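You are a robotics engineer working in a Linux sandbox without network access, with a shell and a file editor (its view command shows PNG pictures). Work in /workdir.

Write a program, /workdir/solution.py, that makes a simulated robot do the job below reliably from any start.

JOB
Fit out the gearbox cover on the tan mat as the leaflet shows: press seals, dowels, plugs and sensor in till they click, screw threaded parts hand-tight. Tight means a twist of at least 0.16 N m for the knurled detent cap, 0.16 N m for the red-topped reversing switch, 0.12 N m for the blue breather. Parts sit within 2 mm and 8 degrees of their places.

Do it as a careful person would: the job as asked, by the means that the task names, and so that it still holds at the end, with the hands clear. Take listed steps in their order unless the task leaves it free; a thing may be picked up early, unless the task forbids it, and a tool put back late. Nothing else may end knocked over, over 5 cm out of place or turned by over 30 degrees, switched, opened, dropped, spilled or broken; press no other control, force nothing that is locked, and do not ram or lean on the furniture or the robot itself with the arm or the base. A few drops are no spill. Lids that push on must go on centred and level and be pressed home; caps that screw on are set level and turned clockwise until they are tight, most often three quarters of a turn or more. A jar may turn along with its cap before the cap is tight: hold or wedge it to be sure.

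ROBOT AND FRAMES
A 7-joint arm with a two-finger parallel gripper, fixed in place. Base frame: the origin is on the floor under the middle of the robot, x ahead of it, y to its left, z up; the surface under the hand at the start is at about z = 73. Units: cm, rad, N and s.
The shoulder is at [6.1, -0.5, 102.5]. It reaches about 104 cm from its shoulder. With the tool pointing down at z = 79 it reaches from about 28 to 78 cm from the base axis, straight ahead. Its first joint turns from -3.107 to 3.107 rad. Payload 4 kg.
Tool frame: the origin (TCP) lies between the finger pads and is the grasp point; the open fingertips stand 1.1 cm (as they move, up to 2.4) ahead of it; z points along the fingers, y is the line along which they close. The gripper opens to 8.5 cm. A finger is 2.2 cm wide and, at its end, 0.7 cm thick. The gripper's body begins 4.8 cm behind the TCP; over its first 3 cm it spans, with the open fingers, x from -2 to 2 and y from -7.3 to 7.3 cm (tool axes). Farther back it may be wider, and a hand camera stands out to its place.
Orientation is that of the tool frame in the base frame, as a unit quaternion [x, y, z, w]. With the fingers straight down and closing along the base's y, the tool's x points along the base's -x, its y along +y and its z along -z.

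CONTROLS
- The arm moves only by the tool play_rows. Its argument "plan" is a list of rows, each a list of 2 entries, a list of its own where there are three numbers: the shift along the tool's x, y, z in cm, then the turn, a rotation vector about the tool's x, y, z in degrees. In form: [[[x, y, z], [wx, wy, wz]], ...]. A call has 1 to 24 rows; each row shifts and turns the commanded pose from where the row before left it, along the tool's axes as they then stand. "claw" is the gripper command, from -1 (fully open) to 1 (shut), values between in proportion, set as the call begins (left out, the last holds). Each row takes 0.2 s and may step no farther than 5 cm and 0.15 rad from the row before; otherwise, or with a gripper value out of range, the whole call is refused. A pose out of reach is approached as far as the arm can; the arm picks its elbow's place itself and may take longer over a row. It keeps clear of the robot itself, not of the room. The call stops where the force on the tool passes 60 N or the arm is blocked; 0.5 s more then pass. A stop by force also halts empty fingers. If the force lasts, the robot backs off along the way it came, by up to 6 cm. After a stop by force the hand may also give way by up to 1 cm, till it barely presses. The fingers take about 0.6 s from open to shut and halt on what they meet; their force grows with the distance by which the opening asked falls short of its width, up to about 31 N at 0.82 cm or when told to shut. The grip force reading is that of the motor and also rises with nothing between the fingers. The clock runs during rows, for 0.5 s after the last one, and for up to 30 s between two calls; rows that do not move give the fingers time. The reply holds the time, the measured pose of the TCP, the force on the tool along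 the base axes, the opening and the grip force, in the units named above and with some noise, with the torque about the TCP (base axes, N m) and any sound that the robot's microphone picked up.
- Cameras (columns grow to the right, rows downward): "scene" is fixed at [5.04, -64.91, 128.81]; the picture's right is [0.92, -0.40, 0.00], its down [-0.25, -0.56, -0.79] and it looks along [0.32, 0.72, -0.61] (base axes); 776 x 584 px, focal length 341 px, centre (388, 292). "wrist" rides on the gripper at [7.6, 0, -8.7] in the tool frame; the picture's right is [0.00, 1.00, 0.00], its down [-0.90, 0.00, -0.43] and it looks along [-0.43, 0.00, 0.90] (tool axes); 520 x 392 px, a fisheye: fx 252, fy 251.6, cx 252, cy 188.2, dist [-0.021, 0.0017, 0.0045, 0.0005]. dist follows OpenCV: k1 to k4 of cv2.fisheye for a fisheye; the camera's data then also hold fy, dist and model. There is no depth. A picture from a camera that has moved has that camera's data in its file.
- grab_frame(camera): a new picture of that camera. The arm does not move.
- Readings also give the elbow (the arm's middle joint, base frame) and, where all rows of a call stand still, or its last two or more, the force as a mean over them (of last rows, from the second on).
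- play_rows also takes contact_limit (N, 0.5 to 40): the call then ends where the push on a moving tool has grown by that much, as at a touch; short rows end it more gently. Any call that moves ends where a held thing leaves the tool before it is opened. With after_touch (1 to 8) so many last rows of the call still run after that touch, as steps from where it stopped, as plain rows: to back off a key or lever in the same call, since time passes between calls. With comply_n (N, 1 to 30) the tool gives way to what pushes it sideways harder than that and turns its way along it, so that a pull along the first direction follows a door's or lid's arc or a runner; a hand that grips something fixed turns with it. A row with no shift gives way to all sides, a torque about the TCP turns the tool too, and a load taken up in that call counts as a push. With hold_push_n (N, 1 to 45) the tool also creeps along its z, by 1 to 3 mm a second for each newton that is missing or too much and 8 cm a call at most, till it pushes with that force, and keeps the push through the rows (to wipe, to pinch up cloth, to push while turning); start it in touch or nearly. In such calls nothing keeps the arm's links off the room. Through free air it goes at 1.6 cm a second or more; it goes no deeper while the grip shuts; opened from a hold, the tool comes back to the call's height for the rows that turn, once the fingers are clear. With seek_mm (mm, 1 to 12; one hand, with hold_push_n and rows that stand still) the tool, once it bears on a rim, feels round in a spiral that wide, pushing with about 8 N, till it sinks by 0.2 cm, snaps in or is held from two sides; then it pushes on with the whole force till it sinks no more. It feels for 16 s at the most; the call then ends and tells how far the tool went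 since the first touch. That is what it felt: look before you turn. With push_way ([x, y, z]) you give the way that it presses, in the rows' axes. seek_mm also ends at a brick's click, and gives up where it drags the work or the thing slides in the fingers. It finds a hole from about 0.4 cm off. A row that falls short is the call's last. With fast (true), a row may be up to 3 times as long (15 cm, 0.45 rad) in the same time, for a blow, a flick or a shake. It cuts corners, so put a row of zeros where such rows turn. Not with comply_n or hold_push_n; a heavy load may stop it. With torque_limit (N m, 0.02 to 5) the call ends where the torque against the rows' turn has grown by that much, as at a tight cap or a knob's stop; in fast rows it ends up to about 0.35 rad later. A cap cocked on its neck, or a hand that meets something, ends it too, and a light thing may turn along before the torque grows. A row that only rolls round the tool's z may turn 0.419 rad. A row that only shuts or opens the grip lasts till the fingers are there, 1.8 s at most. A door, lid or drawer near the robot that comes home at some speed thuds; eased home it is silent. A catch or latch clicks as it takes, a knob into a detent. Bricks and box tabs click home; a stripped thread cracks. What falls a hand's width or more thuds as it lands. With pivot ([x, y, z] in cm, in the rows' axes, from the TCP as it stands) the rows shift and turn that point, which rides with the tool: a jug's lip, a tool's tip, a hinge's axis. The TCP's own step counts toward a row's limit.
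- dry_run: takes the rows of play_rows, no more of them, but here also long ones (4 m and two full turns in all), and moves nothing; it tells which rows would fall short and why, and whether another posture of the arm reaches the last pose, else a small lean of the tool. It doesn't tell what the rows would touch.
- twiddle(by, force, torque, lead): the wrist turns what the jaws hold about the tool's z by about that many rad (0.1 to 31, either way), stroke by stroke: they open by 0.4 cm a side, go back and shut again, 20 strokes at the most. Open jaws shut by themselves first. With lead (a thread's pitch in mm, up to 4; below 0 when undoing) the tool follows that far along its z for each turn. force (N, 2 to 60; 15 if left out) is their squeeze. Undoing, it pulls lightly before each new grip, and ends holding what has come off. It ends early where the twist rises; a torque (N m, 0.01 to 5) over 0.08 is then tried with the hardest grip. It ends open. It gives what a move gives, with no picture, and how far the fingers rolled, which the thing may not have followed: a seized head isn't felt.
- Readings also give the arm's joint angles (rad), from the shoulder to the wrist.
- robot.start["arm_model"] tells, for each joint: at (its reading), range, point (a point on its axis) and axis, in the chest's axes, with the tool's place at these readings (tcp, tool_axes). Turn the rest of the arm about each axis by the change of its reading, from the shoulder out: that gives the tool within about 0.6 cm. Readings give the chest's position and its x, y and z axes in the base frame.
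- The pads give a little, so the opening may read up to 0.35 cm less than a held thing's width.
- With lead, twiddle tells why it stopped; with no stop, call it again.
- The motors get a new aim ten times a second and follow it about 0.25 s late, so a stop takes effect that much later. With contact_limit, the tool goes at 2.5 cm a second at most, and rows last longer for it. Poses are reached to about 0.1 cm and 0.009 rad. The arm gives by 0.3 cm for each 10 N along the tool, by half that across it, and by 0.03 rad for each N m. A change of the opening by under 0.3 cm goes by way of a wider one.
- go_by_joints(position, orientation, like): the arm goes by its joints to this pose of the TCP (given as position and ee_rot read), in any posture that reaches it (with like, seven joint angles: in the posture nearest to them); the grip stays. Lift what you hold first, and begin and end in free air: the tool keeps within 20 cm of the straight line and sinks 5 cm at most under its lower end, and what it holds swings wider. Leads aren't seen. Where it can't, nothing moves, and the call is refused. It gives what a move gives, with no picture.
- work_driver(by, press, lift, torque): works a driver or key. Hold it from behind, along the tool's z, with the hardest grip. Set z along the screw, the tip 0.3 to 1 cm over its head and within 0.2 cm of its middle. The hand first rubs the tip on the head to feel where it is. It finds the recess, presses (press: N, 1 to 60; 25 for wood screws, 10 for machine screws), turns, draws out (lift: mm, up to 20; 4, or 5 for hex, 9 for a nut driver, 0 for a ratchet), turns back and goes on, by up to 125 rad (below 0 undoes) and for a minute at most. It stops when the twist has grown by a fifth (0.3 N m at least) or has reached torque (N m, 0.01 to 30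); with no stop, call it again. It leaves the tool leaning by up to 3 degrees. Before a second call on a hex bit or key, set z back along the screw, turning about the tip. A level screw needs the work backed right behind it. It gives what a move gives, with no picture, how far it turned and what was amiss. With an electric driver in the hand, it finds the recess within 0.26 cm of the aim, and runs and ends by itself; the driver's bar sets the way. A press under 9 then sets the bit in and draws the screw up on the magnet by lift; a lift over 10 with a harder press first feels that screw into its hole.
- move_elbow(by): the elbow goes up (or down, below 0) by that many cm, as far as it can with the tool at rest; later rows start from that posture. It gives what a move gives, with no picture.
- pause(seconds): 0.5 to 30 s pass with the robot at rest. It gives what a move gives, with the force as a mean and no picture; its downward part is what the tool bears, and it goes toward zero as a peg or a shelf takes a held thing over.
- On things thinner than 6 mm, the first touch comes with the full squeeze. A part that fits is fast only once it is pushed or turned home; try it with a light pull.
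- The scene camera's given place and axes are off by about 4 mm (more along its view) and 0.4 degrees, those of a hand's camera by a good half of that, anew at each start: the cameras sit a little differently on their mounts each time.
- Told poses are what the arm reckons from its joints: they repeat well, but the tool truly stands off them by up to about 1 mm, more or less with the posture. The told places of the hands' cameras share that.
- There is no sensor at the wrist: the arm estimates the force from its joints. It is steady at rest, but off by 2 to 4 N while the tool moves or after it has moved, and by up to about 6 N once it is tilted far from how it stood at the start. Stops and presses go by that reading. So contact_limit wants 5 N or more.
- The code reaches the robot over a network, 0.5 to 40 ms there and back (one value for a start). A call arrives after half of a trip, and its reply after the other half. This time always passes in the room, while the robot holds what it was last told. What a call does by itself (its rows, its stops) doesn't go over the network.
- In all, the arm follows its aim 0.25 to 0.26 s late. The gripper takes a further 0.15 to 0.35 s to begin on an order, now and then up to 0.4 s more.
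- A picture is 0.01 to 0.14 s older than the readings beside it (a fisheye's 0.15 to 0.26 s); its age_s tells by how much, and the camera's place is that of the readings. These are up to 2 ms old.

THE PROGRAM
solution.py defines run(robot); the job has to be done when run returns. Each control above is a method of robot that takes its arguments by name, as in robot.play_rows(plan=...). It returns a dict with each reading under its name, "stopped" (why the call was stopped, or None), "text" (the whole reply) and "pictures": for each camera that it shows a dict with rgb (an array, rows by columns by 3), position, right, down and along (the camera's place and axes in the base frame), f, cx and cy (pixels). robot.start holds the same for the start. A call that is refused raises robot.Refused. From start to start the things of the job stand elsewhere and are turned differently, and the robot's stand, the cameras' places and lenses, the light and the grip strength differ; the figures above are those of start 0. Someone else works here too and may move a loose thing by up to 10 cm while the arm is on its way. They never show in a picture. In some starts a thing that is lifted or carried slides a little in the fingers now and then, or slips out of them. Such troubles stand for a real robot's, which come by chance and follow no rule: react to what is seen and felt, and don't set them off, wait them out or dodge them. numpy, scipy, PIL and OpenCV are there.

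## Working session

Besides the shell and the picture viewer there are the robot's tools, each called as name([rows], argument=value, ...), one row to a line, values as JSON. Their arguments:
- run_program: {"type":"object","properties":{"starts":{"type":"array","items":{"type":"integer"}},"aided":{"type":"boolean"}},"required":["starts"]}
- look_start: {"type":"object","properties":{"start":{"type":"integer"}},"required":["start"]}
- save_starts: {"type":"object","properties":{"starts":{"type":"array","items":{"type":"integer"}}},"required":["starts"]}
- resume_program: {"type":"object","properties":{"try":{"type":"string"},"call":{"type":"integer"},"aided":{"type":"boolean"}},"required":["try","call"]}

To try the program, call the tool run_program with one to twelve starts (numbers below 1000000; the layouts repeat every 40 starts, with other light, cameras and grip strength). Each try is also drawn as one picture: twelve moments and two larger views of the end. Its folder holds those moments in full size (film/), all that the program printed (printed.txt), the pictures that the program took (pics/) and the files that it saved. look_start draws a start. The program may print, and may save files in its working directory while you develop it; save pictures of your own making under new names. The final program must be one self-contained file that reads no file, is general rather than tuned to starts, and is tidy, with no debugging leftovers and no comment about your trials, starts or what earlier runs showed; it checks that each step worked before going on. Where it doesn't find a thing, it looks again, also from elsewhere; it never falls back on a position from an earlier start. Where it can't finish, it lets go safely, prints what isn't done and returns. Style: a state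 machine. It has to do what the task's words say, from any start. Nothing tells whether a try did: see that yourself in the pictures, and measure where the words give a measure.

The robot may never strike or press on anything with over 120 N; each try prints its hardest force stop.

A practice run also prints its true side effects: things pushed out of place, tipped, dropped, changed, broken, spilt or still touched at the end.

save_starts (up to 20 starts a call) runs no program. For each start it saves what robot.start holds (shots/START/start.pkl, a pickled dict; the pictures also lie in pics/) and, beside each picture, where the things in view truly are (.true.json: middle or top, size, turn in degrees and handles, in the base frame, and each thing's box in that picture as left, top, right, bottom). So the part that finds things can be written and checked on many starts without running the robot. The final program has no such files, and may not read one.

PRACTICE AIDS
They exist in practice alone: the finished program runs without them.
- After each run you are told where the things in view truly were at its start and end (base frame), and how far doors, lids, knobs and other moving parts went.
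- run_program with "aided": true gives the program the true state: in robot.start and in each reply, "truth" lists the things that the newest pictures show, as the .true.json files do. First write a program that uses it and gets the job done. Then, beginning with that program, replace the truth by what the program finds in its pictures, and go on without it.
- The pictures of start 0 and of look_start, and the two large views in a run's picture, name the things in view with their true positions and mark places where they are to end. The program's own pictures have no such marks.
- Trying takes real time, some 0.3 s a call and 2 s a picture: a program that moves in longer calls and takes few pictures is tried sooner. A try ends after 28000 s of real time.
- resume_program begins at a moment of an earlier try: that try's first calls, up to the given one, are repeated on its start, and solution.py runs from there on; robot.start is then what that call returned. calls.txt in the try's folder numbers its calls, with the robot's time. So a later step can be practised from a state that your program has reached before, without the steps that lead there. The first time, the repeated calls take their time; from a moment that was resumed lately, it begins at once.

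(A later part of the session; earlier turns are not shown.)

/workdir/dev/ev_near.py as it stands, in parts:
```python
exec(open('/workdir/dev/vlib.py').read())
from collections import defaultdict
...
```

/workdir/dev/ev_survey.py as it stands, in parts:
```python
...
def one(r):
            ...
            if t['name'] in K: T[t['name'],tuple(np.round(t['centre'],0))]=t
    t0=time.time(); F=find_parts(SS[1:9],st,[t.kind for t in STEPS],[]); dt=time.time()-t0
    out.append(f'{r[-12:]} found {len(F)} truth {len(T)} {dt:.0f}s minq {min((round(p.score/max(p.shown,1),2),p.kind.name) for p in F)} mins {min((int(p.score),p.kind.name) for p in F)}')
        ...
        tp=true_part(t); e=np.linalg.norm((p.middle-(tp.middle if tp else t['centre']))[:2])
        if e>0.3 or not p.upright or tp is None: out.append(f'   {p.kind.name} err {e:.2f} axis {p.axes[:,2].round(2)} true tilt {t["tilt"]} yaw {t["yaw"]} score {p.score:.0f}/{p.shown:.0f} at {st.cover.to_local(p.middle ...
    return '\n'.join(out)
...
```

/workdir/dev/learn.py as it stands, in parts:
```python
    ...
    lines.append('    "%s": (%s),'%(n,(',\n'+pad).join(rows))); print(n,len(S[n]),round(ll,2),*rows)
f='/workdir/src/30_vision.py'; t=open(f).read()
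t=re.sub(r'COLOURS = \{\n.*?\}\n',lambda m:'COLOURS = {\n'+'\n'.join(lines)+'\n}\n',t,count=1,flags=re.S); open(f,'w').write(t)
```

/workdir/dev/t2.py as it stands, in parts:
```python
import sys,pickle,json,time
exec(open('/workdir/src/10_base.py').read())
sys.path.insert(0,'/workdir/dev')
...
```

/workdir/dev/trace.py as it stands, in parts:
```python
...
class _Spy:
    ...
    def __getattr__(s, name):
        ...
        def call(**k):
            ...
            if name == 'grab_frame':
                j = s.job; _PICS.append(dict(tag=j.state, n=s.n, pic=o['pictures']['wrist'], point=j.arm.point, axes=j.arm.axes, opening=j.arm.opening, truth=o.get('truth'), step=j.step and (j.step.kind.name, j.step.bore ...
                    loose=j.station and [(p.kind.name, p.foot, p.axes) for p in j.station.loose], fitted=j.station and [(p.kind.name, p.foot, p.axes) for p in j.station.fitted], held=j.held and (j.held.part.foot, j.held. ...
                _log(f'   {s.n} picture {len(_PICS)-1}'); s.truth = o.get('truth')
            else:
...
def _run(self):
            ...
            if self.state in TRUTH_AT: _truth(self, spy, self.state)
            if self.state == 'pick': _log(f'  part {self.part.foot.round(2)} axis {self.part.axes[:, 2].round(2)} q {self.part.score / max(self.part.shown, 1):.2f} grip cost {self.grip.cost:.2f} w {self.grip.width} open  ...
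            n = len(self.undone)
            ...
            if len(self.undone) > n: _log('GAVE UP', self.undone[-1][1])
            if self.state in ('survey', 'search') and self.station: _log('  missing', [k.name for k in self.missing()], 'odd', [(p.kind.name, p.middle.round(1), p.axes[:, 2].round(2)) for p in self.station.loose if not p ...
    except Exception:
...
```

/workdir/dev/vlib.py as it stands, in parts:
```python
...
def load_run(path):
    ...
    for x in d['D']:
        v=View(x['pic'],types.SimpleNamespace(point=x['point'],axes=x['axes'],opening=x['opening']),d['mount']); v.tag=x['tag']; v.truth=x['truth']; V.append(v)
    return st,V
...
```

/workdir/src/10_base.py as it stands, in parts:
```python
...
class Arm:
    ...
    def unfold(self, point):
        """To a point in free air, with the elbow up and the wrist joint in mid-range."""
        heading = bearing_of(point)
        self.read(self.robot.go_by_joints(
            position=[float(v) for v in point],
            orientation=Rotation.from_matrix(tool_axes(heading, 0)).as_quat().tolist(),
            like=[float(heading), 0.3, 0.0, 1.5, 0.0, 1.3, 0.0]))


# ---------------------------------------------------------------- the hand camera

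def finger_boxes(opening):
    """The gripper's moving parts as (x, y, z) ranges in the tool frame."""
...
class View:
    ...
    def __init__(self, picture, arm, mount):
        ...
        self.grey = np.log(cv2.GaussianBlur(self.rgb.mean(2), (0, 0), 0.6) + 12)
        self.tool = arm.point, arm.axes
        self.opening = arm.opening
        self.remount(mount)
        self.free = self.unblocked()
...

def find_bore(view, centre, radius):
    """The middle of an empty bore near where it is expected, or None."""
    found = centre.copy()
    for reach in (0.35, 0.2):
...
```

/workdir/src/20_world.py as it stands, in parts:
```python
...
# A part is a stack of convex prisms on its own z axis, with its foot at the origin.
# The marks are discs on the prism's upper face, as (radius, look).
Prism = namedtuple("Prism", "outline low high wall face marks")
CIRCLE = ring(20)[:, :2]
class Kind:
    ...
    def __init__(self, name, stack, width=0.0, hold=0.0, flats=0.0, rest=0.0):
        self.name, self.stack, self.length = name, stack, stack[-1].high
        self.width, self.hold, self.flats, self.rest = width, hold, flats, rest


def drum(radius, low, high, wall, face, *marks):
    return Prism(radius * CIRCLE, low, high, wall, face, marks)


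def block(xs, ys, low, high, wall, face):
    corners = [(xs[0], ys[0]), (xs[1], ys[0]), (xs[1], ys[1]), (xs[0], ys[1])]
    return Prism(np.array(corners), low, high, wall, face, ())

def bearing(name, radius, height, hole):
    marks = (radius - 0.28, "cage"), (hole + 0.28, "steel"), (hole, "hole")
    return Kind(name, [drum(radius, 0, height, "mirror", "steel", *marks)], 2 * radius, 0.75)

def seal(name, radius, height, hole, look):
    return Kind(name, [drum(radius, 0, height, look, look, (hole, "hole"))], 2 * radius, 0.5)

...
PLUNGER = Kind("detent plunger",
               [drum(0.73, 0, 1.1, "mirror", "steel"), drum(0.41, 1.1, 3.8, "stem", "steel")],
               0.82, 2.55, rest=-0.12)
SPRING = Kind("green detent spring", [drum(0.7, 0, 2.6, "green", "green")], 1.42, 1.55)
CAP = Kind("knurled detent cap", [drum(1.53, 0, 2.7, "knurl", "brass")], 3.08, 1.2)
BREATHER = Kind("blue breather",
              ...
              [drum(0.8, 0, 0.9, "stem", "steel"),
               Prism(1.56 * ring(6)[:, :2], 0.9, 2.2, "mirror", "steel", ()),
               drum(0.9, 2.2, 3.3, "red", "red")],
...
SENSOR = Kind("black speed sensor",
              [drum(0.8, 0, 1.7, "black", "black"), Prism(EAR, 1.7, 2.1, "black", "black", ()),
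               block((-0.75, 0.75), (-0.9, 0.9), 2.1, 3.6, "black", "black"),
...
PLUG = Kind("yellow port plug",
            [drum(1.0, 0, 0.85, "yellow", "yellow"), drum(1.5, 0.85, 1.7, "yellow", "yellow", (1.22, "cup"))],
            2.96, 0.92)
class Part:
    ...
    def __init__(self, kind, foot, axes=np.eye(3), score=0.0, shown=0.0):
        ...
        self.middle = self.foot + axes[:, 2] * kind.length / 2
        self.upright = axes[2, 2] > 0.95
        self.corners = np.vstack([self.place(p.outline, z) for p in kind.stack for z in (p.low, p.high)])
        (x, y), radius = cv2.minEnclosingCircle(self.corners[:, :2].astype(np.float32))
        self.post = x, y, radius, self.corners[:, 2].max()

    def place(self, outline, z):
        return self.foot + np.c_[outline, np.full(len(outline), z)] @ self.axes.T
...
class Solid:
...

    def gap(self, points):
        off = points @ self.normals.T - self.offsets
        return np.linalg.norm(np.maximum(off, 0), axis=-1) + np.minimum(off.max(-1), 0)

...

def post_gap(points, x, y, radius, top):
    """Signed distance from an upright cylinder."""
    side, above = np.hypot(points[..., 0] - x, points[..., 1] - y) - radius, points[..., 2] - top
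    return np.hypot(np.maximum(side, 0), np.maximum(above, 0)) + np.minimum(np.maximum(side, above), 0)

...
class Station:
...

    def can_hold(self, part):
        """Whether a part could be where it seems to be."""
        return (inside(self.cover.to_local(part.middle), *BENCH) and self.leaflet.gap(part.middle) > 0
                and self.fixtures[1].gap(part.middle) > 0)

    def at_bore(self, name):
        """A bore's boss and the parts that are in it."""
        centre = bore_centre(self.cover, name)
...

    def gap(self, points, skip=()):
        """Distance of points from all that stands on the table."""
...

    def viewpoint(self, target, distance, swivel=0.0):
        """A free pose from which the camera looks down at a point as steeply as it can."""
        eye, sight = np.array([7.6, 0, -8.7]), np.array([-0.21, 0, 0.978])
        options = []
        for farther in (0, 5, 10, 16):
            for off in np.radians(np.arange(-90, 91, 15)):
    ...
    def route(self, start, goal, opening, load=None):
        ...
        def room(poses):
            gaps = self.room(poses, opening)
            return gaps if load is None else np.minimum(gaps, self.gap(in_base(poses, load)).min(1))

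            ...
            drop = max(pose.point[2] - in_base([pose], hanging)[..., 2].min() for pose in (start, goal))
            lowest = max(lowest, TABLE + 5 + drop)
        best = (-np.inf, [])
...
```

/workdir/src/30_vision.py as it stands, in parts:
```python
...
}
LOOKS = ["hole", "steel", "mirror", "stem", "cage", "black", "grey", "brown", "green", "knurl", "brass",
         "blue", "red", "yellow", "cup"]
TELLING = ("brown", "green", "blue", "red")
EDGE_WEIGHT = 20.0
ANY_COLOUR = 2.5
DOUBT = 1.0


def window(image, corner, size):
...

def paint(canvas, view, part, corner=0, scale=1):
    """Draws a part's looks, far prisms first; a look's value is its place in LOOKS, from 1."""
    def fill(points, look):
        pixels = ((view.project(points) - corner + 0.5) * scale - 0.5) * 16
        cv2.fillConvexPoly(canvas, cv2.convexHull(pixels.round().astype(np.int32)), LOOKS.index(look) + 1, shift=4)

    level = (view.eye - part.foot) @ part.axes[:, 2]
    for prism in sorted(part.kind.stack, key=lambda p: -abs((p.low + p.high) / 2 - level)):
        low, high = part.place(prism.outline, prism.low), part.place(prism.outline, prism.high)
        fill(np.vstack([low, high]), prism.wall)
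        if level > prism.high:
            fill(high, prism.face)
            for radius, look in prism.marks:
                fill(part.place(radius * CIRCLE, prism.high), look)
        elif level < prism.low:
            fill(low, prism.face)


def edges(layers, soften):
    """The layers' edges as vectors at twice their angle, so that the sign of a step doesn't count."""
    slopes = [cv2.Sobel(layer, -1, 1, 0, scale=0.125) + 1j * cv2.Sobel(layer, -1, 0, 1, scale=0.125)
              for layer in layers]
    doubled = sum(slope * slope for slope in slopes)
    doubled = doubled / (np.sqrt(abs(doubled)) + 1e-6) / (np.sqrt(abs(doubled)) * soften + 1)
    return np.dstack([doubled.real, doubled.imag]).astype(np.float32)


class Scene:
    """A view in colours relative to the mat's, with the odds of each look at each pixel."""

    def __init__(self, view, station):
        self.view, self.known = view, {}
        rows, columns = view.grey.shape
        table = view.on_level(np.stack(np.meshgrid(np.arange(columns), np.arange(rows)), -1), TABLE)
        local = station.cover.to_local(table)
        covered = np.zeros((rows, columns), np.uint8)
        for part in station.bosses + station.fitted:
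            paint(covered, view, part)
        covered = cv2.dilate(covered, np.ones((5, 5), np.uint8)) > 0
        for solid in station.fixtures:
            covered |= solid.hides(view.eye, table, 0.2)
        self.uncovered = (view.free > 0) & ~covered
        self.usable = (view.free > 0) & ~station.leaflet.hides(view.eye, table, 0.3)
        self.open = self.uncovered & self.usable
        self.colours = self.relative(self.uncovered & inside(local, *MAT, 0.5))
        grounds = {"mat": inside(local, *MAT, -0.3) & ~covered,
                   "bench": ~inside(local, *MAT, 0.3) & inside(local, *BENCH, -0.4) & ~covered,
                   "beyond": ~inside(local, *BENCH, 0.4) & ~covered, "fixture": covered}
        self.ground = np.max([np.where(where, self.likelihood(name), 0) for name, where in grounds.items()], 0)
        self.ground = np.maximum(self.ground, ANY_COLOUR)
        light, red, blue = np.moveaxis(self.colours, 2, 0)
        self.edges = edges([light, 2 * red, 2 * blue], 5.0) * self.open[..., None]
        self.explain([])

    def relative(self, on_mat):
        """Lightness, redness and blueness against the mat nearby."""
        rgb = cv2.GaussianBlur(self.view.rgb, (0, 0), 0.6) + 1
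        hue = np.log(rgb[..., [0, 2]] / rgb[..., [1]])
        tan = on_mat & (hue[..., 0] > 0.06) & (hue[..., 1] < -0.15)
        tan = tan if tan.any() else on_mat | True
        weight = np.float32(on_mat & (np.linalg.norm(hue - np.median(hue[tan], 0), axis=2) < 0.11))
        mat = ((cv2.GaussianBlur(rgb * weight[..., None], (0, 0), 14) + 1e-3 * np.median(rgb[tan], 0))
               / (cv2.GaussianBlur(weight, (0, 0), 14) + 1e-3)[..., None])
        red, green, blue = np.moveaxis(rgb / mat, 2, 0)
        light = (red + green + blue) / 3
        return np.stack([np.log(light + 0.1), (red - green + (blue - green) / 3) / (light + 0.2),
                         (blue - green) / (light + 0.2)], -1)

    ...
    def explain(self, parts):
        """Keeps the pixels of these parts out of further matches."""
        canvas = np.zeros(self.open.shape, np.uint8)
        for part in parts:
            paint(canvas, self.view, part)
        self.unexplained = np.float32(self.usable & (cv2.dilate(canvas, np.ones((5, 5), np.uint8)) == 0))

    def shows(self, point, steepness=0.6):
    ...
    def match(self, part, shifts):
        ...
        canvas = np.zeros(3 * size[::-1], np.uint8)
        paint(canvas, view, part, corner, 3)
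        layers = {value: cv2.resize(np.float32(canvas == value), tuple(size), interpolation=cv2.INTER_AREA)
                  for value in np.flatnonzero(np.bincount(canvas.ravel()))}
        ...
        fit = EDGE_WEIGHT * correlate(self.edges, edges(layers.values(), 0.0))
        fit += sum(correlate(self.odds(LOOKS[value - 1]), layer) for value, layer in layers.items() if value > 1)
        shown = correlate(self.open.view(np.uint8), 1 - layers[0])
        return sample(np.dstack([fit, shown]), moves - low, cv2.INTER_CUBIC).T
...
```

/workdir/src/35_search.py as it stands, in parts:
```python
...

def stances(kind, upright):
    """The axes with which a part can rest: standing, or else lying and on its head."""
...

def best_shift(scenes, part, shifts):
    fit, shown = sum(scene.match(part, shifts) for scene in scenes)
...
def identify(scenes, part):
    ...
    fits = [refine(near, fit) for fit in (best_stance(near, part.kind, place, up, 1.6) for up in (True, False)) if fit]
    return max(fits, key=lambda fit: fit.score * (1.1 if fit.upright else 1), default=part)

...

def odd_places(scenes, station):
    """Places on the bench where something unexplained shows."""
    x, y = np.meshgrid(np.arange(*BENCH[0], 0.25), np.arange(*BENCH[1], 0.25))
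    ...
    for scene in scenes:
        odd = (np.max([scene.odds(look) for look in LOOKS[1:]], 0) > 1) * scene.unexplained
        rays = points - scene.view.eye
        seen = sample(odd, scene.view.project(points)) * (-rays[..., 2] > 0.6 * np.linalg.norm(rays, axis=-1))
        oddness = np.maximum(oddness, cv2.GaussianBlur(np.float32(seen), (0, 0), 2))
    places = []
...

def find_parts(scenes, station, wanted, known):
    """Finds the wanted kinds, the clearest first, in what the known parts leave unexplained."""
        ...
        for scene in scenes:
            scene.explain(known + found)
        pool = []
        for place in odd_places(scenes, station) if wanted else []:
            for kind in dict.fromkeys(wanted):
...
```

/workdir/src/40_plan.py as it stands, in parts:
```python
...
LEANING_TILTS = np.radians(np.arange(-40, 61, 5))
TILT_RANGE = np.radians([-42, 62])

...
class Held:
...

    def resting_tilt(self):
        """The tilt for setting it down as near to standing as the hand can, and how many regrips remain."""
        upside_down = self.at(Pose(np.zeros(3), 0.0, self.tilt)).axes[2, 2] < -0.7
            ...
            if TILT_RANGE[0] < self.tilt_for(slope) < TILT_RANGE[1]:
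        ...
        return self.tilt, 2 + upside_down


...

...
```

```bash
cd /workdir
python - <<'E'
p='/workdir/src/10_base.py'; s=open(p).read()
a=s.index('        heading = bearing_of(point)\n        self.read(self.robot.go_by_joints'); b=s.index('\n\n# ---------------------------------------------------------------- the hand camera')
s=s[:a]+'''        heading = bearing_of(point)
        try:
            self.read(self.robot.go_by_joints(
                position=[float(v) for v in point],
                orientation=Rotation.from_matrix(tool_axes(heading, 0)).as_quat().tolist(),
                like=[float(heading), 0.3, 0.0, 1.5, 0.0, 1.3, 0.0]))
        except self.robot.Refused:
            self.go(Pose(point, heading, 0.0))
'''+s[b:]
s=s.replace('''        self.tool = arm.point, arm.axes
        self.opening = arm.opening
''','''        self.pose, self.tool, self.opening = arm.pose, (arm.point, arm.axes), arm.opening
''')
a=s.index('\n\ndef find_bore('); s=s[:a]
open(p,'w').write(s)

p='/workdir/src/20_world.py'; s=open(p).read()
s=s.replace('''# The marks are discs on the prism's upper face, as (radius, look).
Prism = namedtuple("Prism", "outline low high wall face marks")''','''# The marks are discs on a prism's upper and lower face, as (radius, look, depth).
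Prism = namedtuple("Prism", "outline low high wall face above below", defaults=[(), ()])''')
s=s.replace('''def drum(radius, low, high, wall, face, *marks):
    return Prism(radius * CIRCLE, low, high, wall, face, marks)''','''def drum(radius, *rest):
    return Prism(radius * CIRCLE, *rest)''').replace("low, high, wall, face, ())","low, high, wall, face)")
s=s.replace('''    marks = (radius - 0.28, "cage"), (hole + 0.28, "steel"), (hole, "hole")
    return Kind(name, [drum(radius, 0, height, "mirror", "steel", *marks)], 2 * radius, 0.75)''','''    marks = (radius - 0.28, "cage"), (hole + 0.28, "steel"), (hole, "hole")
    return Kind(name, [drum(radius, 0, height, "mirror", "steel", marks, marks)], 2 * radius, 0.75)''')
s=s.replace('''    return Kind(name, [drum(radius, 0, height, look, look, (hole, "hole"))], 2 * radius, 0.5)''','''    above, below = [(hole, "hole")], [(radius - 0.4, look), (hole, "hole")]
    return Kind(name, [drum(radius, 0, height, look, look, above, below)], 2 * radius, 0.4)''')
s=s.replace('(radius, look, depth)','(radius, look)')
s=s.replace('"knurl", "brass")], 3.08','"knurl", "brass", [], [(0.8, "hole")])], 3.08').replace('"mirror", "steel", ()),','"mirror", "steel"),').replace('Prism(EAR, 1.7, 2.1, "black", "black", ())','Prism(EAR, 1.7, 2.1, "black", "black")').replace('"yellow", "yellow", (1.22, "cup"))','"yellow", "yellow", [(1.22, "cup")])')
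s=s.replace('''        self.width, self.hold, self.flats, self.rest = width, hold, flats, rest
''','''        self.width, self.hold, self.flats, self.rest = width, hold, flats, rest
        self.reversible = len(stack) == 1 and stack[0].above == stack[0].below
        self.looks = {look for prism in stack for look in (prism.wall, prism.face, *dict(prism.above).values())}
''')
s=s.replace('''        self.upright = axes[2, 2] > 0.95
        self.corners = np.vstack([self.place(p.outline, z) for p in kind.stack for z in (p.low, p.high)])
''','''        self.corners = np.vstack([self.place(p.outline, z) for p in kind.stack for z in (p.low, p.high)])
        self.floor = self.corners[:, 2].min()
        self.on_mat = abs(self.floor - TABLE) < 1e-3
        self.standing = self.on_mat and axes[2, 2] > 0.999
''')
s=s.replace('''    def gap(self, points):
        off = points @ self.normals.T - self.offsets
''','''    def gap(self, points, stretch=1.0):
        """Signed distance, in which height above the top counts by the stretch."""
        off = points @ self.normals.T - self.offsets
        off[..., -1] *= stretch
''')
s=s.replace('''def post_gap(points, x, y, radius, top):
    """Signed distance from an upright cylinder."""
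    side, above = np.hypot(points[..., 0] - x, points[..., 1] - y) - radius, points[..., 2] - top
''','''def post_gap(points, x, y, radius, top, stretch):
    """Signed distance from an upright cylinder."""
    side, above = np.hypot(points[..., 0] - x, points[..., 1] - y) - radius, (points[..., 2] - top) * stretch
''')
a=s.index('    def can_hold('); b=s.index('    def at_bore(')
s=s[:a]+'''    def can_hold(self, part):
        """Whether a part could be where it seems to be."""
        return (inside(self.cover.to_local(part.middle), *BENCH) and self.leaflet.gap(part.middle) > 0
                and self.fixtures[1].gap(part.middle) > 0
                and all(np.linalg.norm(other.middle - part.middle) > 1.3 for other in self.loose + self.fitted))

'''+s[b:]
a=s.index('    def gap(self, points, skip=()):'); b=s.index('    def viewpoint(')
s=s[:a]+'''    def gap(self, points, skip=(), stretch=1.0):
        """Distance of points from all that stands on the table."""
        gaps = [solid.gap(points, stretch) for solid in self.fixtures + self.surroundings + [self.leaflet]]
        posts = [part.post for part in self.bosses + self.loose + self.fitted if part not in skip]
        low = points[..., 2].min()
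        return np.min(gaps + [post_gap(points, *post, stretch) for post in posts if post[3] > low - 4], 0)

    def room(self, poses, opening, skip=(), stretch=4.0):
        """For each pose, the hand's distance from the nearest thing.

        Heights are known better than places, so that under the fingers counts by the stretch.
        """
        middles, radii = hand_points(opening)
        points, sharp = in_base(poses, middles), radii == 0
        gaps = self.gap(points, skip, np.where(sharp, stretch, 1))
        return (np.minimum(gaps, (points[..., 2] - TABLE) * np.where(sharp, 6, 1)) - radii).min(1)

'''+s[b:]
s=s.replace("            gaps = self.room(poses, opening)\n","            gaps = self.room(poses, opening, stretch=1.0)\n")
s=s.replace("lowest = max(lowest, TABLE + 5 + drop)","lowest = max(lowest, TABLE + (5 if load is None else 3) + drop)")
open(p,'w').write(s)

p='/workdir/src/30_vision.py'; s=open(p).read()
a=s.index('def paint('); b=s.index('def edges(')
s=s[:a]+'''def paint(canvas, view, part, corner=0, scale=1):
    """Draws a part, far prisms first, each face with a value of its own; gives the values' looks."""
    def fill(points, look):
        looks.append(look)
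        pixels = ((view.project(points) - corner + 0.5) * scale - 0.5) * 16
        cv2.fillConvexPoly(canvas, cv2.convexHull(pixels.round().astype(np.int32)), len(looks) - 1, shift=4)

    looks = ["hole"]
    level = (view.eye - part.foot) @ part.axes[:, 2]
    for prism in sorted(part.kind.stack, key=lambda p: -abs((p.low + p.high) / 2 - level)):
        fill(np.vstack([part.place(prism.outline, z) for z in (prism.low, prism.high)]), prism.wall)
        if not prism.low < level < prism.high:
            z, marks = (prism.high, prism.above) if level > prism.low else (prism.low, prism.below)
            if prism.face != prism.wall:
                fill(part.place(prism.outline, z), prism.face)
            for radius, look in marks:
                fill(part.place(radius * CIRCLE, z), look)
    return looks


def silhouette(view, parts):
    """The pixels that the parts cover, and those next to them."""
    canvas = np.zeros(view.grey.shape, np.uint8)
    for part in parts:
        paint(canvas, view, part)
    return cv2.dilate(canvas, np.ones((5, 5), np.uint8)) > 0


'''+s[b:]
a=s.index('class Scene:'); b=s.index('    def relative(')
s=s[:a]+'''class Scene:
    """A view in colours relative to the mat's, with the odds of each look at each pixel.

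    The cover and the rack are left out, unless an earlier view from the same place shows them bare.
    """

    def __init__(self, view, station, earlier=None):
        self.view, self.known = view, {}
        rows, columns = view.grey.shape
        pixels = np.stack(np.meshgrid(np.arange(columns), np.arange(rows)), -1)
        table = view.on_level(pixels, TABLE)
        local = station.cover.to_local(table)
        covered = silhouette(view, station.bosses + station.fitted)
        for solid in station.fixtures:
            covered |= solid.hides(view.eye, table, 0.2)
        self.uncovered = (view.free > 0) & ~covered
        self.usable = (view.free > 0) & ~station.leaflet.hides(view.eye, table, 0.3)
        self.open = self.uncovered & self.usable
        self.colours = self.relative(self.uncovered & inside(local, *MAT, 0.5))
        grounds = {"mat": inside(local, *MAT, -0.3) & ~covered,
                   "bench": ~inside(local, *MAT, 0.3) & inside(local, *BENCH, -0.4) & ~covered,
                   "beyond": ~inside(local, *BENCH, 0.4) & ~covered, "fixture": covered}
        self.ground = np.max([np.where(where, self.likelihood(name), 0) for name, where in grounds.items()], 0)
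        light, red, blue = np.moveaxis(self.colours, 2, 0)
        self.edges = edges([light, 2 * red, 2 * blue], 5.0)
        if earlier:
            pixels = earlier.project(view.on_level(pixels, CASTING[2] + 0.4))
            bare = covered & self.usable & earlier.sees(pixels) & ~silhouette(view, station.fitted)
            self.compare(sample(Scene(earlier, station).colours, pixels), bare)
        self.ground = np.maximum(self.ground, ANY_COLOUR)
        self.edges *= self.open[..., None]
        self.explain([])

    def compare(self, before, bare):
        """Takes the colours that these pixels had before as their ground."""
        near = np.ones((3, 3), np.uint8)
        off = np.maximum(cv2.erode(before, near) - self.colours, self.colours - cv2.dilate(before, near))
        off = np.square(np.maximum(off, 0) / SAME_COLOUR).sum(-1)
        self.ground = np.where(bare, -np.log(SAME_COLOUR.prod() * (1 + off / 7) ** 5), self.ground)
        self.edges[bare & (cv2.dilate(off, near) < 3)] = 0
        self.open = self.open | bare

'''+s[b:]
s=s.replace('''        canvas = np.zeros(self.open.shape, np.uint8)
        for part in parts:
            paint(canvas, self.view, part)
        self.unexplained = np.float32(self.usable & (cv2.dilate(canvas, np.ones((5, 5), np.uint8)) == 0))
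''','''        self.unexplained = np.float32(self.usable & ~silhouette(self.view, parts))

    def oddities(self, kinds):
        """The unexplained pixels that look like one of these kinds."""
        looks = set().union(*(kind.looks for kind in kinds)) - {"hole"}
        return np.float32(np.max([self.odds(look) for look in looks], 0) > 1) * self.unexplained
''')
s=s.replace('''        paint(canvas, view, part, corner, 3)
''','''        looks = paint(canvas, view, part, corner, 3)
''').replace('''        fit += sum(correlate(self.odds(LOOKS[value - 1]), layer) for value, layer in layers.items() if value > 1)
''','''        fit += sum(correlate(self.odds(looks[value]), layer) for value, layer in layers.items() if looks[value] != "hole")
''')
a=s.index('LOOKS = ['); b=s.index('TELLING =')
s=s[:a]+s[b:]
s=s.replace('DOUBT = 1.0\n','DOUBT = 1.0\nSAME_COLOUR = np.float32([0.1, 0.03, 0.04])\n')
open(p,'w').write(s)

p='/workdir/src/35_search.py'; s=open(p).read()
s=s.replace('at_height(part.middle, part.corners[:, 2].min())','at_height(part.middle, part.floor)')
a=s.index('def stances('); b=s.index('def best_shift(')
s=s[:a]+'''def pointing(azimuth, slope, roll):
    return Rotation.from_euler("ZYZ", [azimuth, np.pi / 2 - slope, roll]).as_matrix()


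def stances(kind, upright):
    """The axes with which a part can rest on the mat: standing, or else lying and on its head."""
    if upright:
        return [turn_z(a) for a in np.radians(np.arange(0, {SENSOR: 360, SWITCH: 60}.get(kind, 1), 30))]
    rolls = (-np.pi / 2, np.pi / 2) if kind is SENSOR else (np.pi / 6,)
    turns = np.radians(np.arange(0, 180 if kind.reversible else 360, 22.5))
    lying = [pointing(turn, kind.rest, roll) for turn in turns for roll in rolls if kind.width < 2 * kind.length]
    topsy = not kind.reversible and kind not in (PLUNGER, SENSOR)
    return lying + [axes @ np.diag([1, -1, -1]) for axes in stances(kind, True) if topsy]


def attitudes(kind):
    """Axes in all directions, for a part that has fallen onto something."""
    rolls = np.arange(6) * np.pi / 3 if kind is SENSOR else [0.0]
    slopes = np.radians(np.arange(0 if kind.reversible else -90, 91, 22.5))
    return [pointing(turn, slope, roll) for slope in slopes for roll in rolls
            for turn in np.linspace(0, 2 * np.pi, int(14 * np.cos(slope)) + 1, endpoint=False)]


'''+s[b:]
s=s.replace("fit.score * (1.1 if fit.upright else 1)","fit.score * (1.05 if fit.standing else 1)")
s=s.replace('''def odd_places(scenes, station):
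    """Places on the bench where something unexplained shows."""''','''def still_there(part):
    return part.score > -0.5 * part.shown


def tumbled(scenes, kind, middle):
    """The best match of a kind near a point, at any height and in any attitude."""
    def cube(reach):
        return box_points(*[(-reach, reach)] * 3, reach / 5)

    def around(middle, axes):
        return Part(kind, middle - axes[:, 2] * kind.length / 2, axes)

    near = [scene for scene in scenes if scene.shows(middle)]
    if len(near) < 2:
        return None
    fits = sorted((best_shift(near, around(middle, axes), cube(1.5)) for axes in attitudes(kind)),
                  key=lambda fit: fit.score)[-3:]
    for step in np.radians([12, 12, 6, 3]):
        spins = Rotation.from_rotvec(step * np.vstack([np.zeros(3), np.eye(3), -np.eye(3)])).as_matrix()
        fits = [max((best_shift(near, around(fit.middle, spin @ fit.axes), cube(0.4)) for spin in spins),
                    key=lambda fit: fit.score) for fit in fits]
    return max(fits, key=lambda fit: fit.score)


def odd_points(scenes, station, kind):
    """The points on and round the cover at which most pictures show something like a kind."""
    points = station.cover.to_base(box_points((-13, 14), (-26, 20), (TABLE + 0.7, 80), 0.5))
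    oddness = sum(sample(cv2.GaussianBlur(scene.oddities([kind]), (0, 0), 6), scene.view.project(points))
                  for scene in scenes)
    for _ in range(3):
        point = points[oddness.argmax()]
        if oddness.max() > 0.5:
            yield point
        oddness[np.linalg.norm((points - point)[:, :2], axis=1) < 3] = 0


def find_fallen(scenes, station, kind):
    """Finds one part of a kind: on the mat, or where it has fallen onto or against something."""
    found = find_parts(scenes, station, [kind])
    for scene in scenes:
        scene.explain(station.loose)
    points = [part.middle for part in found] + list(odd_points(scenes, station, kind))
    found += [tumbled(scenes, kind, point) for point in points]
    found = [part for part in found if convincing(part) and station.can_hold(part)]
    return max(found, key=lambda part: part.score * (1.2 if part.on_mat else 1), default=None)


def odd_places(scenes, station, kinds):
    """Places on the bench where something unexplained shows."""''')
s=s.replace('''        odd = (np.max([scene.odds(look) for look in LOOKS[1:]], 0) > 1) * scene.unexplained
''','').replace('''        seen = sample(odd, scene.view.project(points)) * (-rays[..., 2] > 0.6 * np.linalg.norm(rays, axis=-1))
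''','''        steep = -rays[..., 2] > 0.6 * np.linalg.norm(rays, axis=-1)
        seen = sample(scene.oddities(kinds), scene.view.project(points)) * steep
''')
s=s.replace('def find_parts(scenes, station, wanted, known):','def find_parts(scenes, station, wanted):').replace('known + found','station.loose + found').replace('odd_places(scenes, station) if','odd_places(scenes, station, wanted) if')
open(p,'w').write(s)

p='/workdir/src/40_plan.py'; s=open(p).read()
s=s.replace('TILT_RANGE = np.radians([-42, 62])','TILT_RANGE = np.radians([-42, 68])')
a=s.index('    def resting_tilt('); b=s.index('def least_tilt(')
s=s[:a]+'''    def resting_tilt(self):
        """The tilt for setting it down as near to standing as the hand can, and a rank for what is left to do."""
        if not self.crosswise:
            return self.tilt, 2.5
        ends = (np.pi / 2, -np.pi / 2) if self.kind.reversible else (np.pi / 2,)
        tilts = [(self.tilt_for(end), np.clip(self.tilt_for(end), *TILT_RANGE)) for end in ends]
        wanted, tilt = min(tilts, key=lambda pair: 10 * abs(pair[0] - pair[1]) + abs(pair[0]))
        return tilt, 0 if wanted == tilt else 0.5 + abs(wanted - tilt)


'''+s[b:]
a=s.index('    kind, axis, floor = part.kind'); b=s.index('    for point, width, angle, spacing in ways')
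s=s[:a]+'''    kind, axis = part.kind, part.axes[:, 2]
    head = part.foot + axis * (kind.hold + kind.length) / 2
    if axis[2] > 0.97:
        ways = [(part.foot + kind.hold * axis, kind.width, azimuth(part.axes[:, 0]), kind.flats)]
    elif axis[2] < -0.97:
        ways = [(head - 0.4 * UP, kind.width, azimuth(part.axes[:, 0]), kind.flats)]
    else:
        ways = [(head - depth * UP, kind.width, azimuth(axis), np.pi) for depth in (0.9, 0.3)]
    if abs(axis[2]) < 0.5:
        ways.append((part.middle - 0.6 * UP, kind.length, azimuth(axis) + np.pi / 2, np.pi))
'''+s[b:]
s=s.replace('''    floor, options = part.corners[:, 2].min(), []
    tilts = np.r_[needed_tilt(station, step), UPRIGHT_TILTS] if part.upright else LEANING_TILTS''','''    options = []
    tilts = np.r_[needed_tilt(station, step), UPRIGHT_TILTS] if part.standing else LEANING_TILTS''').replace("heading, tilt, floor) for tilt in tilts","heading, tilt, part.floor) for tilt in tilts")
s=s.replace("regrip = 0.0 if placing(","regrip = 0.0 if part.standing and placing(")
s=s.replace('at_height(part.middle, part.corners[:, 2].min())','at_height(part.middle, part.floor)')
s=s.replace('6.5 + 2 * rank - free','6.5 + min(2 * rank, 2) - free')
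s=s.replace('''def working_pose(''','''def best_drag(station, part):
    """Where the shut fingers touch a part from above and which way they draw it into the open, or None."""
    top = at_height(part.middle, part.post[3])
    poses = [Pose(top - tool_axes(heading, tilt) @ [-1.1 * np.sign(tilt), 0, fingertip(0)], heading, tilt)
             for heading in headings_at(top) for tilt in np.radians(np.arange(0, 66, 8))]
    poses = [pose for pose in poses if reachable(pose) and reachable(shifted(pose, 2 * UP))]
    if not poses:
        return None
    room = np.minimum(*(station.room([shifted(pose, rise * UP) for pose in poses], 0.0, [part]) for rise in (-0.2, 2)))
    poses = [poses[i] for i in np.argsort(cramp(room) + [0.5 * pose.tilt for pose in poses])[:8] if room[i] > 0]
    outline, best = part.corners + 0.3 * UP, (-np.inf, None)
    tight = min(station.gap(outline, [part], 10).min(), 0.2) - 0.3
    for way in ring(16):
        for pose in poses:
            for length in (2, 4, 7, 11):
                path = [shifted(pose, way * at) for at in np.arange(1, length + 0.5)]
                gaps = station.gap(np.array([outline + via.point - pose.point for via in path]), [part], 10).min(1)
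                if (gaps.min() < tight or station.room(path, 0.0, [part]).min() < 0.1 or not reachable(path[-1])
                        or not inside(station.cover.to_local(top + way * length), *MAT, 3)):
                    break
                nearer = np.linalg.norm(top - SHOULDER) - np.linalg.norm(top + way * length - SHOULDER)
                gain = min(gaps[-1], 5) + 0.2 * nearer - 0.15 * length
                best = max(best, (gain, (pose, way * length)), key=lambda option: option[0])
    return best[1]


def working_pose(''')
open(p,'w').write(s)

p='/workdir/src/50_job.py'; s=open(p).read()
s=s.replace('''COVER_VIEWS = (((-2, 0, 77), 21, -1.5), ((-2, 0, 77), 27, 0.0), ((-2, 0, 77), 21, 1.5))''','''COVER_VIEWS = (((-1, -7, 77), 19, -1.5), ((-1, 7, 77), 19, -1.5), ((-2, 0, 77), 25, 0.0),
               ((-1, 7, 77), 19, 1.5), ((-1, -7, 77), 19, 1.5))''')
s=s.replace('''        self.station = None
''','''        self.station, self.bare_views = None, []
''')
s=s.replace('''load)
        return self.move(*path, opening=opening, rest=rest) and np.linalg.norm(self.arm.point - goal.point) < 0.6
''','''load)
        return self.move(*path, step=2.2 if self.held else 4.5, opening=opening, rest=rest)
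''')
a=s.index('    def tour(self'); b=s.index('    def missing(')
s=s[:a]+'''    def look_from(self, pose):
        self.travel(pose, FULL_OPENING, rest=2)
        return self.look()

    def tour(self, sights):
        """Pictures of points in the cover's frame, each from a distance and with a swivel."""
        station = self.station
        poses = [station.viewpoint(station.cover.to_base(point), *rest) for point, *rest in sights]
        return [self.look_from(pose) for pose in poses if pose]

    def scenes(self, sights):
        return [Scene(view, self.station) for view in self.tour(sights)]

    def scenes_round(self, point):
        x, y, _ = self.station.cover.to_local(point)
        return self.scenes([((x + off, y, TABLE), 22, swivel) for off, swivel in ((2, -1.0), (-2, 1.0))])

'''+s[b:]
s=s.replace('''        """Forgets the loose parts that are no longer where they were; True if all are there."""
        loose, gone = self.station.loose, []
        for part in loose:
''','''        """Forgets the parts that have left their places on the mat; True if all are there."""
        loose, gone = self.station.loose, []
        for part in (part for part in loose if part.on_mat):
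''').replace("if near and not convincing(best_shift","if near and not still_there(best_shift")
s=s.replace('''    def take_stock(self, views):
        scenes = [Scene(view, self.station) for view in views]
        self.review(scenes)
        self.station.loose += find_parts(scenes, self.station, self.missing(), self.station.loose)
''','''    def take_stock(self, scenes):
        self.review(scenes)
        if self.step and self.step.kind in self.missing():
            self.station.loose += filter(None, [find_fallen(scenes, self.station, self.step.kind)])
        self.station.loose += find_parts(scenes, self.station, self.missing())
''')
s=s.replace("opening=width - 0.6 if kind in SOFT else 0.0","opening=width - 1.1 if kind in SOFT else 0.0")
s=s.replace('''        views = self.tour(COVER_VIEWS + MAT_VIEWS)
''','''        self.bare_views = self.tour(COVER_VIEWS)
        views = self.bare_views + self.tour(MAT_VIEWS)
''').replace('''        self.take_stock(views)
        if self.missing():
            self.take_stock(self.tour(CLOSE_VIEWS))
''','''        self.take_stock([Scene(view, self.station) for view in views])
        if self.missing():
            self.take_stock(self.scenes(CLOSE_VIEWS))
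''')
a=s.index('    def search(self):'); b=s.index('    # ------------------------------------------------------------ one step')
s=s[:a]+'''    def search(self):
        """Looks for what has gone: round the hand and on the cover, then ever more widely."""
        station = self.station
        scenes = self.scenes_round(self.arm.point)
        compared = [Scene(self.look_from(view.pose), station, view) for view in self.bare_views]
        self.take_stock(scenes + compared)
        for sights in (MAT_VIEWS, CLOSE_VIEWS):
            if self.missing():
                self.take_stock(self.scenes(sights) + compared)
        if not any(part.kind is self.step.kind for part in station.loose):
            return self.give_up("it was not found")
        return self.approach

    def inspect(self):
        """Looks closely at a part that does not stand as it should, from two sides."""
        station, part = self.station, self.part
        scenes = self.scenes_round(part.middle)
        station.loose = [other for other in station.loose if other is not part]
        self.inspected = find_fallen(scenes, station, part.kind)
        if not self.inspected:
            return self.search
        station.loose.append(self.inspected)
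        return self.approach

'''+s[b:]
a=s.index('        grips = [(best_grip'); b=s.index('    def pick(self):')
s=s[:a]+'''        grips = [(best_grip(station, part, self.step), part) for part in parts]
        self.grip, self.part = min(grips, key=lambda option: option[0].cost if option[0] else np.inf)
        part = self.part
        if part.on_mat and not (part.standing and self.grip) and part is not self.inspected:
            return self.inspect
        if not self.grip:
            return self.drag
        self.travel(backed(self.grip.pose, STAND_OFF), self.grip.opening, rest=2)
        if not part.on_mat:
            return self.pick
        scene = Scene(self.look(), station)
        station.loose.remove(part)
        scene.explain(station.loose)
        self.part = self.inspected = refine([scene], part, 1.0)
        if not still_there(self.part):
            return self.search
        station.loose.append(self.part)
        if not self.review([scene]):
            return self.search
        self.grip = best_grip(station, self.part, self.step)
        if not self.grip or np.linalg.norm(self.part.middle - part.middle) > 0.55:
            return self.approach
        return self.pick

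    def drag(self):
        """Draws a part out of a tight spot with the shut fingers on top of it."""
        arm, plan = self.arm, best_drag(self.station, self.part)
        if not plan:
            return self.give_up("the hand has no room to take it")
        pose, shift = plan
        self.travel(within_reach(backed(shifted(pose, 1.5 * UP), 4)), 0.0)
        arm.go(shifted(pose, 1.5 * UP), shifted(pose, 0.5 * UP), step=0.5, contact_limit=8)
        self.feel_down(pose, 0.6, TOUCH, step=0.1)
        arm.go(shifted(arm.pose, shift - 0.12 * UP), step=0.4, contact_limit=15)
        arm.go(within_reach(shifted(arm.pose, 2 * UP)), step=1.0)
        self.station.loose.remove(self.part)
        return self.search

'''+s[b:]
s=s.replace("self.step = self.part = self.grip = self.held = self.target = self.released = None","self.step = self.part = self.inspected = self.grip = None\n        self.held = self.target = self.released = None")
a=s.index('        if not arm.go(grip.pose, step=0.5'); b=s.index('    def set_down(self):')
s=s[:a]+'''        if arm.go(grip.pose, step=0.5, contact_limit=10):
            arm.settle(grip.pose)
        self.station.loose.remove(part)
        if np.linalg.norm(arm.point - grip.pose.point) > 0.6:
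            self.let_go()
            return self.search
        arm.sounds.clear()
        self.close_on(part.kind, grip.width)
        self.held = Held(grip.part, arm.pose, grip.width)
        self.held.centre()
        if not self.holding() or (part.standing and part.kind not in SOFT and abs(arm.opening - grip.width) > 0.35):
            self.let_go(grip.opening - grip.width)
            return self.search
        if part.kind not in SOFT:
            self.held.width = arm.opening
        arm.go(shifted(arm.pose, 1.0 * UP), within_reach(shifted(arm.pose, 3.0 * UP)), step=1.0)
        if not self.holding():
            return self.lost
        return self.carry if part.standing and placing(self.station, self.held, self.step) else self.set_down

'''+s[b:]
s=s.replace("arm.opening > 0.5 * held.width","arm.opening > min(0.5 * held.width, 0.6)")
s=s.replace('''        if part.upright:
            self.station.loose.append(part)
            return self.approach
        return self.search
''','''        self.part = resting(part.kind, at_height(part.middle, TABLE), turn_z(azimuth(part.axes[:, 0])))
        self.station.loose.append(self.part)
        return self.approach if self.grip.part.standing else self.inspect
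''')
s=s.replace('''            circling = [''','''            arm.wait(2, opening=self.held.width - 0.6)
            circling = [''')
a=s.index('    def screw(self):'); b=s.index('    def take_out(self):')
s=s[:a]+'''    def screw(self):
        """Turns the part in till the twist is reached."""
        arm = self.arm
        for _ in range(3):
            arm.read(self.robot.twiddle(by=24.0, lead=THREAD_LEAD, torque=self.step.twist))
            if arm.stopped:
                break
        self.released = arm.pose, self.held
        tight = "torque asked" in (arm.stopped or "")
        self.held = None
        self.let_go()
        return self.press if tight else self.retake

    def retake(self):
        """Grips a part that does not sit right where the hand left it, and unscrews it if need be."""
        arm, (pose, held) = self.arm, self.released
        self.travel(within_reach(backed(pose, 3)), held.width + 1.0)
        arm.go(pose, step=0.4, contact_limit=8)
        for _ in range(2 if self.step.finish == "screw" else 0):
            arm.read(self.robot.twiddle(by=-24.0, lead=-THREAD_LEAD))
            if arm.stopped:
                break
        self.close_on(held.kind, held.width)
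        self.held = held
        return self.take_out

'''+s[b:]
open(p,'w').write(s)

p='/workdir/dev/trace.py'; s=open(p).read()
s=s.replace("opening=j.arm.opening, truth","pose=tuple(j.arm.pose), opening=j.arm.opening, truth").replace("if not p.upright]","if not p.standing]").replace("in ('survey', 'search') and","in ('survey', 'search', 'inspect') and").replace("(p.kind.name, p.middle.round(1), p.axes[:, 2].round(2))","(p.kind.name[:12], p.middle.round(1).tolist(), p.axes[:, 2].round(2).tolist(), round(p.score), round(p.shown))")
s=s.replace("""            if self.state == 'pick'""","""            if self.state == 'approach' and last in ('search', 'inspect') and 'truth' in spy.start: _log('  TRUE', [(t['centre'], t['tilt']) for t in spy.all.values() if t['name'] == self.step.kind.name])
            if self.state in ('search', 'inspect'): spy.all = {}
            last = self.state
            if self.state == 'pick'""").replace("state = self.find_cover\n","state = self.find_cover; last = None\n").replace("s.truth = o.get('truth')","s.truth = o.get('truth'); s.all.update({(t['name'], tuple(np.round(t['centre']))): t for t in s.truth or [] if 'centre' in t})").replace("s.t = 0\n","s.t = 0; s.all = {}\n")
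open(p,'w').write(s)
p='/workdir/dev/vlib.py'; s=open(p).read()
s=s.replace("opening=x['opening'])","opening=x['opening'],pose=x.get('pose'))"); open(p,'w').write(s)
for f in ('ev_plan','ev_survey'):
    p=f'/workdir/dev/{f}.py'; s=open(p).read(); s=s.replace('.upright','.standing').replace("[t.kind for t in STEPS],[])","[t.kind for t in STEPS])"); open(p,'w').write(s)
E
grep -n "upright\b" src/*.py | grep -v "def \|\"\"\"" | cut -c1-120; ./build.sh dev/trace.py; python -m pyflakes solution.py; export OMP_NUM_THREADS=1; python dev/ev_near.py 010 011 | cut -c1-170;  python dev/ev_survey.py 4 22 28 9 | cut -c1-160
```

```text
src/35_search.py:20:    if upright:
src/35_search.py:57:    tries = [best_shift(near, resting(kind, place, axes), shifts) for axes in stances(kind, upright)
src/35_search.py:143:        part = best_stance(scenes, kind, place, upright, 2.9)
src/35_search.py:145:            pool.append((part, place, upright, len(found)))
src/35_search.py:147:    for upright in (True, False):
src/35_search.py:153:                propose(kind, place, upright)
src/35_search.py:156:            part, place, upright, age = pool.pop()
src/35_search.py:164:            propose(part.kind, place, upright)
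1750 solution.py
large ball beari 18 mean [-0.01 -0.03 -0.  ] sd [0.07 0.1  0.  ] worst [ 0.01 -0.2 ] 4 q [0.7  1.57] other 22 [0.64 0.68 1.53] none 33 [-2.97 -2.68]
small ball beari 12 mean [-0.03  0.02 -0.  ] sd [0.08 0.07 0.  ] worst [-0.14  0.16] 17 q [1.41 1.63] other 16 [-0.14  0.98  1.58] none 31 [-3.15 -2.84]
large oil seal   17 mean [-0.02 -0.04 -0.  ] sd [0.09 0.1  0.  ] worst [-0.21 -0.01] 13 q [1.55 1.8 ] other 21 [1.53 1.61 1.79] none 30 [-3.42 -3.3 ]
small oil seal   15 mean [-0.01  0.01 -0.  ] sd [0.08 0.08 0.  ] worst [ 0.16 -0.08] 4 q [1.68 1.92] other 22 [1.66 1.83 1.91] none 35 [-3.4  -1.51]
detent plunger   15 mean [-0.04 -0.01  0.  ] sd [0.06 0.09 0.  ] worst [ 0.06 -0.17] 4 q [1.82 2.03] other 22 [0.62 1.21 1.92] none 35 [-3.98 -2.72]
green detent spr 12 mean [-0.01 -0.03 -0.  ] sd [0.07 0.1  0.  ] worst [-0.03  0.19] 17 q [1.39 1.5 ] other 21 [0.93 1.16 1.5 ] none 31 [-4.   -3.98]
knurled detent c 15 mean [ 0.01 -0.04 -0.  ] sd [0.07 0.07 0.  ] worst [ 0.14 -0.12] 9 q [1.14 1.94] other 30 [1.13 1.21 2.  ] none 40 [-4.   -3.96]
blue breather    16 mean [-0.07  0.01  0.  ] sd [0.07 0.08 0.  ] worst [-0.21 -0.03] 13 q [1.62 2.29] other 24 [1.57 1.63 2.25] none 32 [-4.   -2.64]
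red-topped rever 16 mean [-0.02 -0.02  0.37] sd [0.09 0.06 1.76] worst [-0.2  -0.03] 3 q [1.01 1.78] other 31 [0.98 1.26 1.73] none 20 [-3.99 -3.46]
black speed sens 14 mean [-0.08  0.    0.57] sd [0.08 0.07 1.4 ] worst [-0.22 -0.05] 13 q [1.92 2.17] other 34 [1.71 1.93 2.14] none 24 [-3.99 -1.54]
hollow dowel     27 mean [-0.01 -0.01 -0.  ] sd [0.09 0.07 0.  ] worst [ 0.21 -0.1 ] 4 q [1.46 1.95] other 71 [1.19 1.43 1.85] none 72 [-3.99 -2.2 ]
yellow port plug 41 mean [-0.05 -0.01 -0.  ] sd [0.09 0.08 0.  ] worst [-0.21 -0.08] 13 q [1.8  2.31] other 134 [0.7  1.73 2.28] none 92 [-4.   -3.95]
s/008_start4 found 15 truth 15 13s minq (1.34, 'yellow port plug') mins (1178, 'hollow dowel')
   detent plunger err 0.23 axis [ 0.82 -0.56 -0.12] true tilt 97 yaw -121.0 score 2040/1155 at [10.3 -1.  73.6]
/009_start22 found 15 truth 15 15s minq (1.59, 'small ball bearing') mins (923, 'hollow dowel')
   blue breather err 0.12 axis [ 0.  0. -1.] true tilt 180 yaw 88.0 score 3823/2276 at [-15.   -8.2  74.7]
/009_start28 found 15 truth 15 14s minq (1.22, 'large ball bearing') mins (540, 'detent plunger')
   blue breather err 0.13 axis [-0.66  0.66  0.34] true tilt 70 yaw -108.0 score 2460/1082 at [  1.  -17.3  74.1]
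s/009_start9 found 15 truth 15 15s minq (1.59, 'green detent spring') mins (822, 'detent plunger')
python3.13: No module named pyflakes
```

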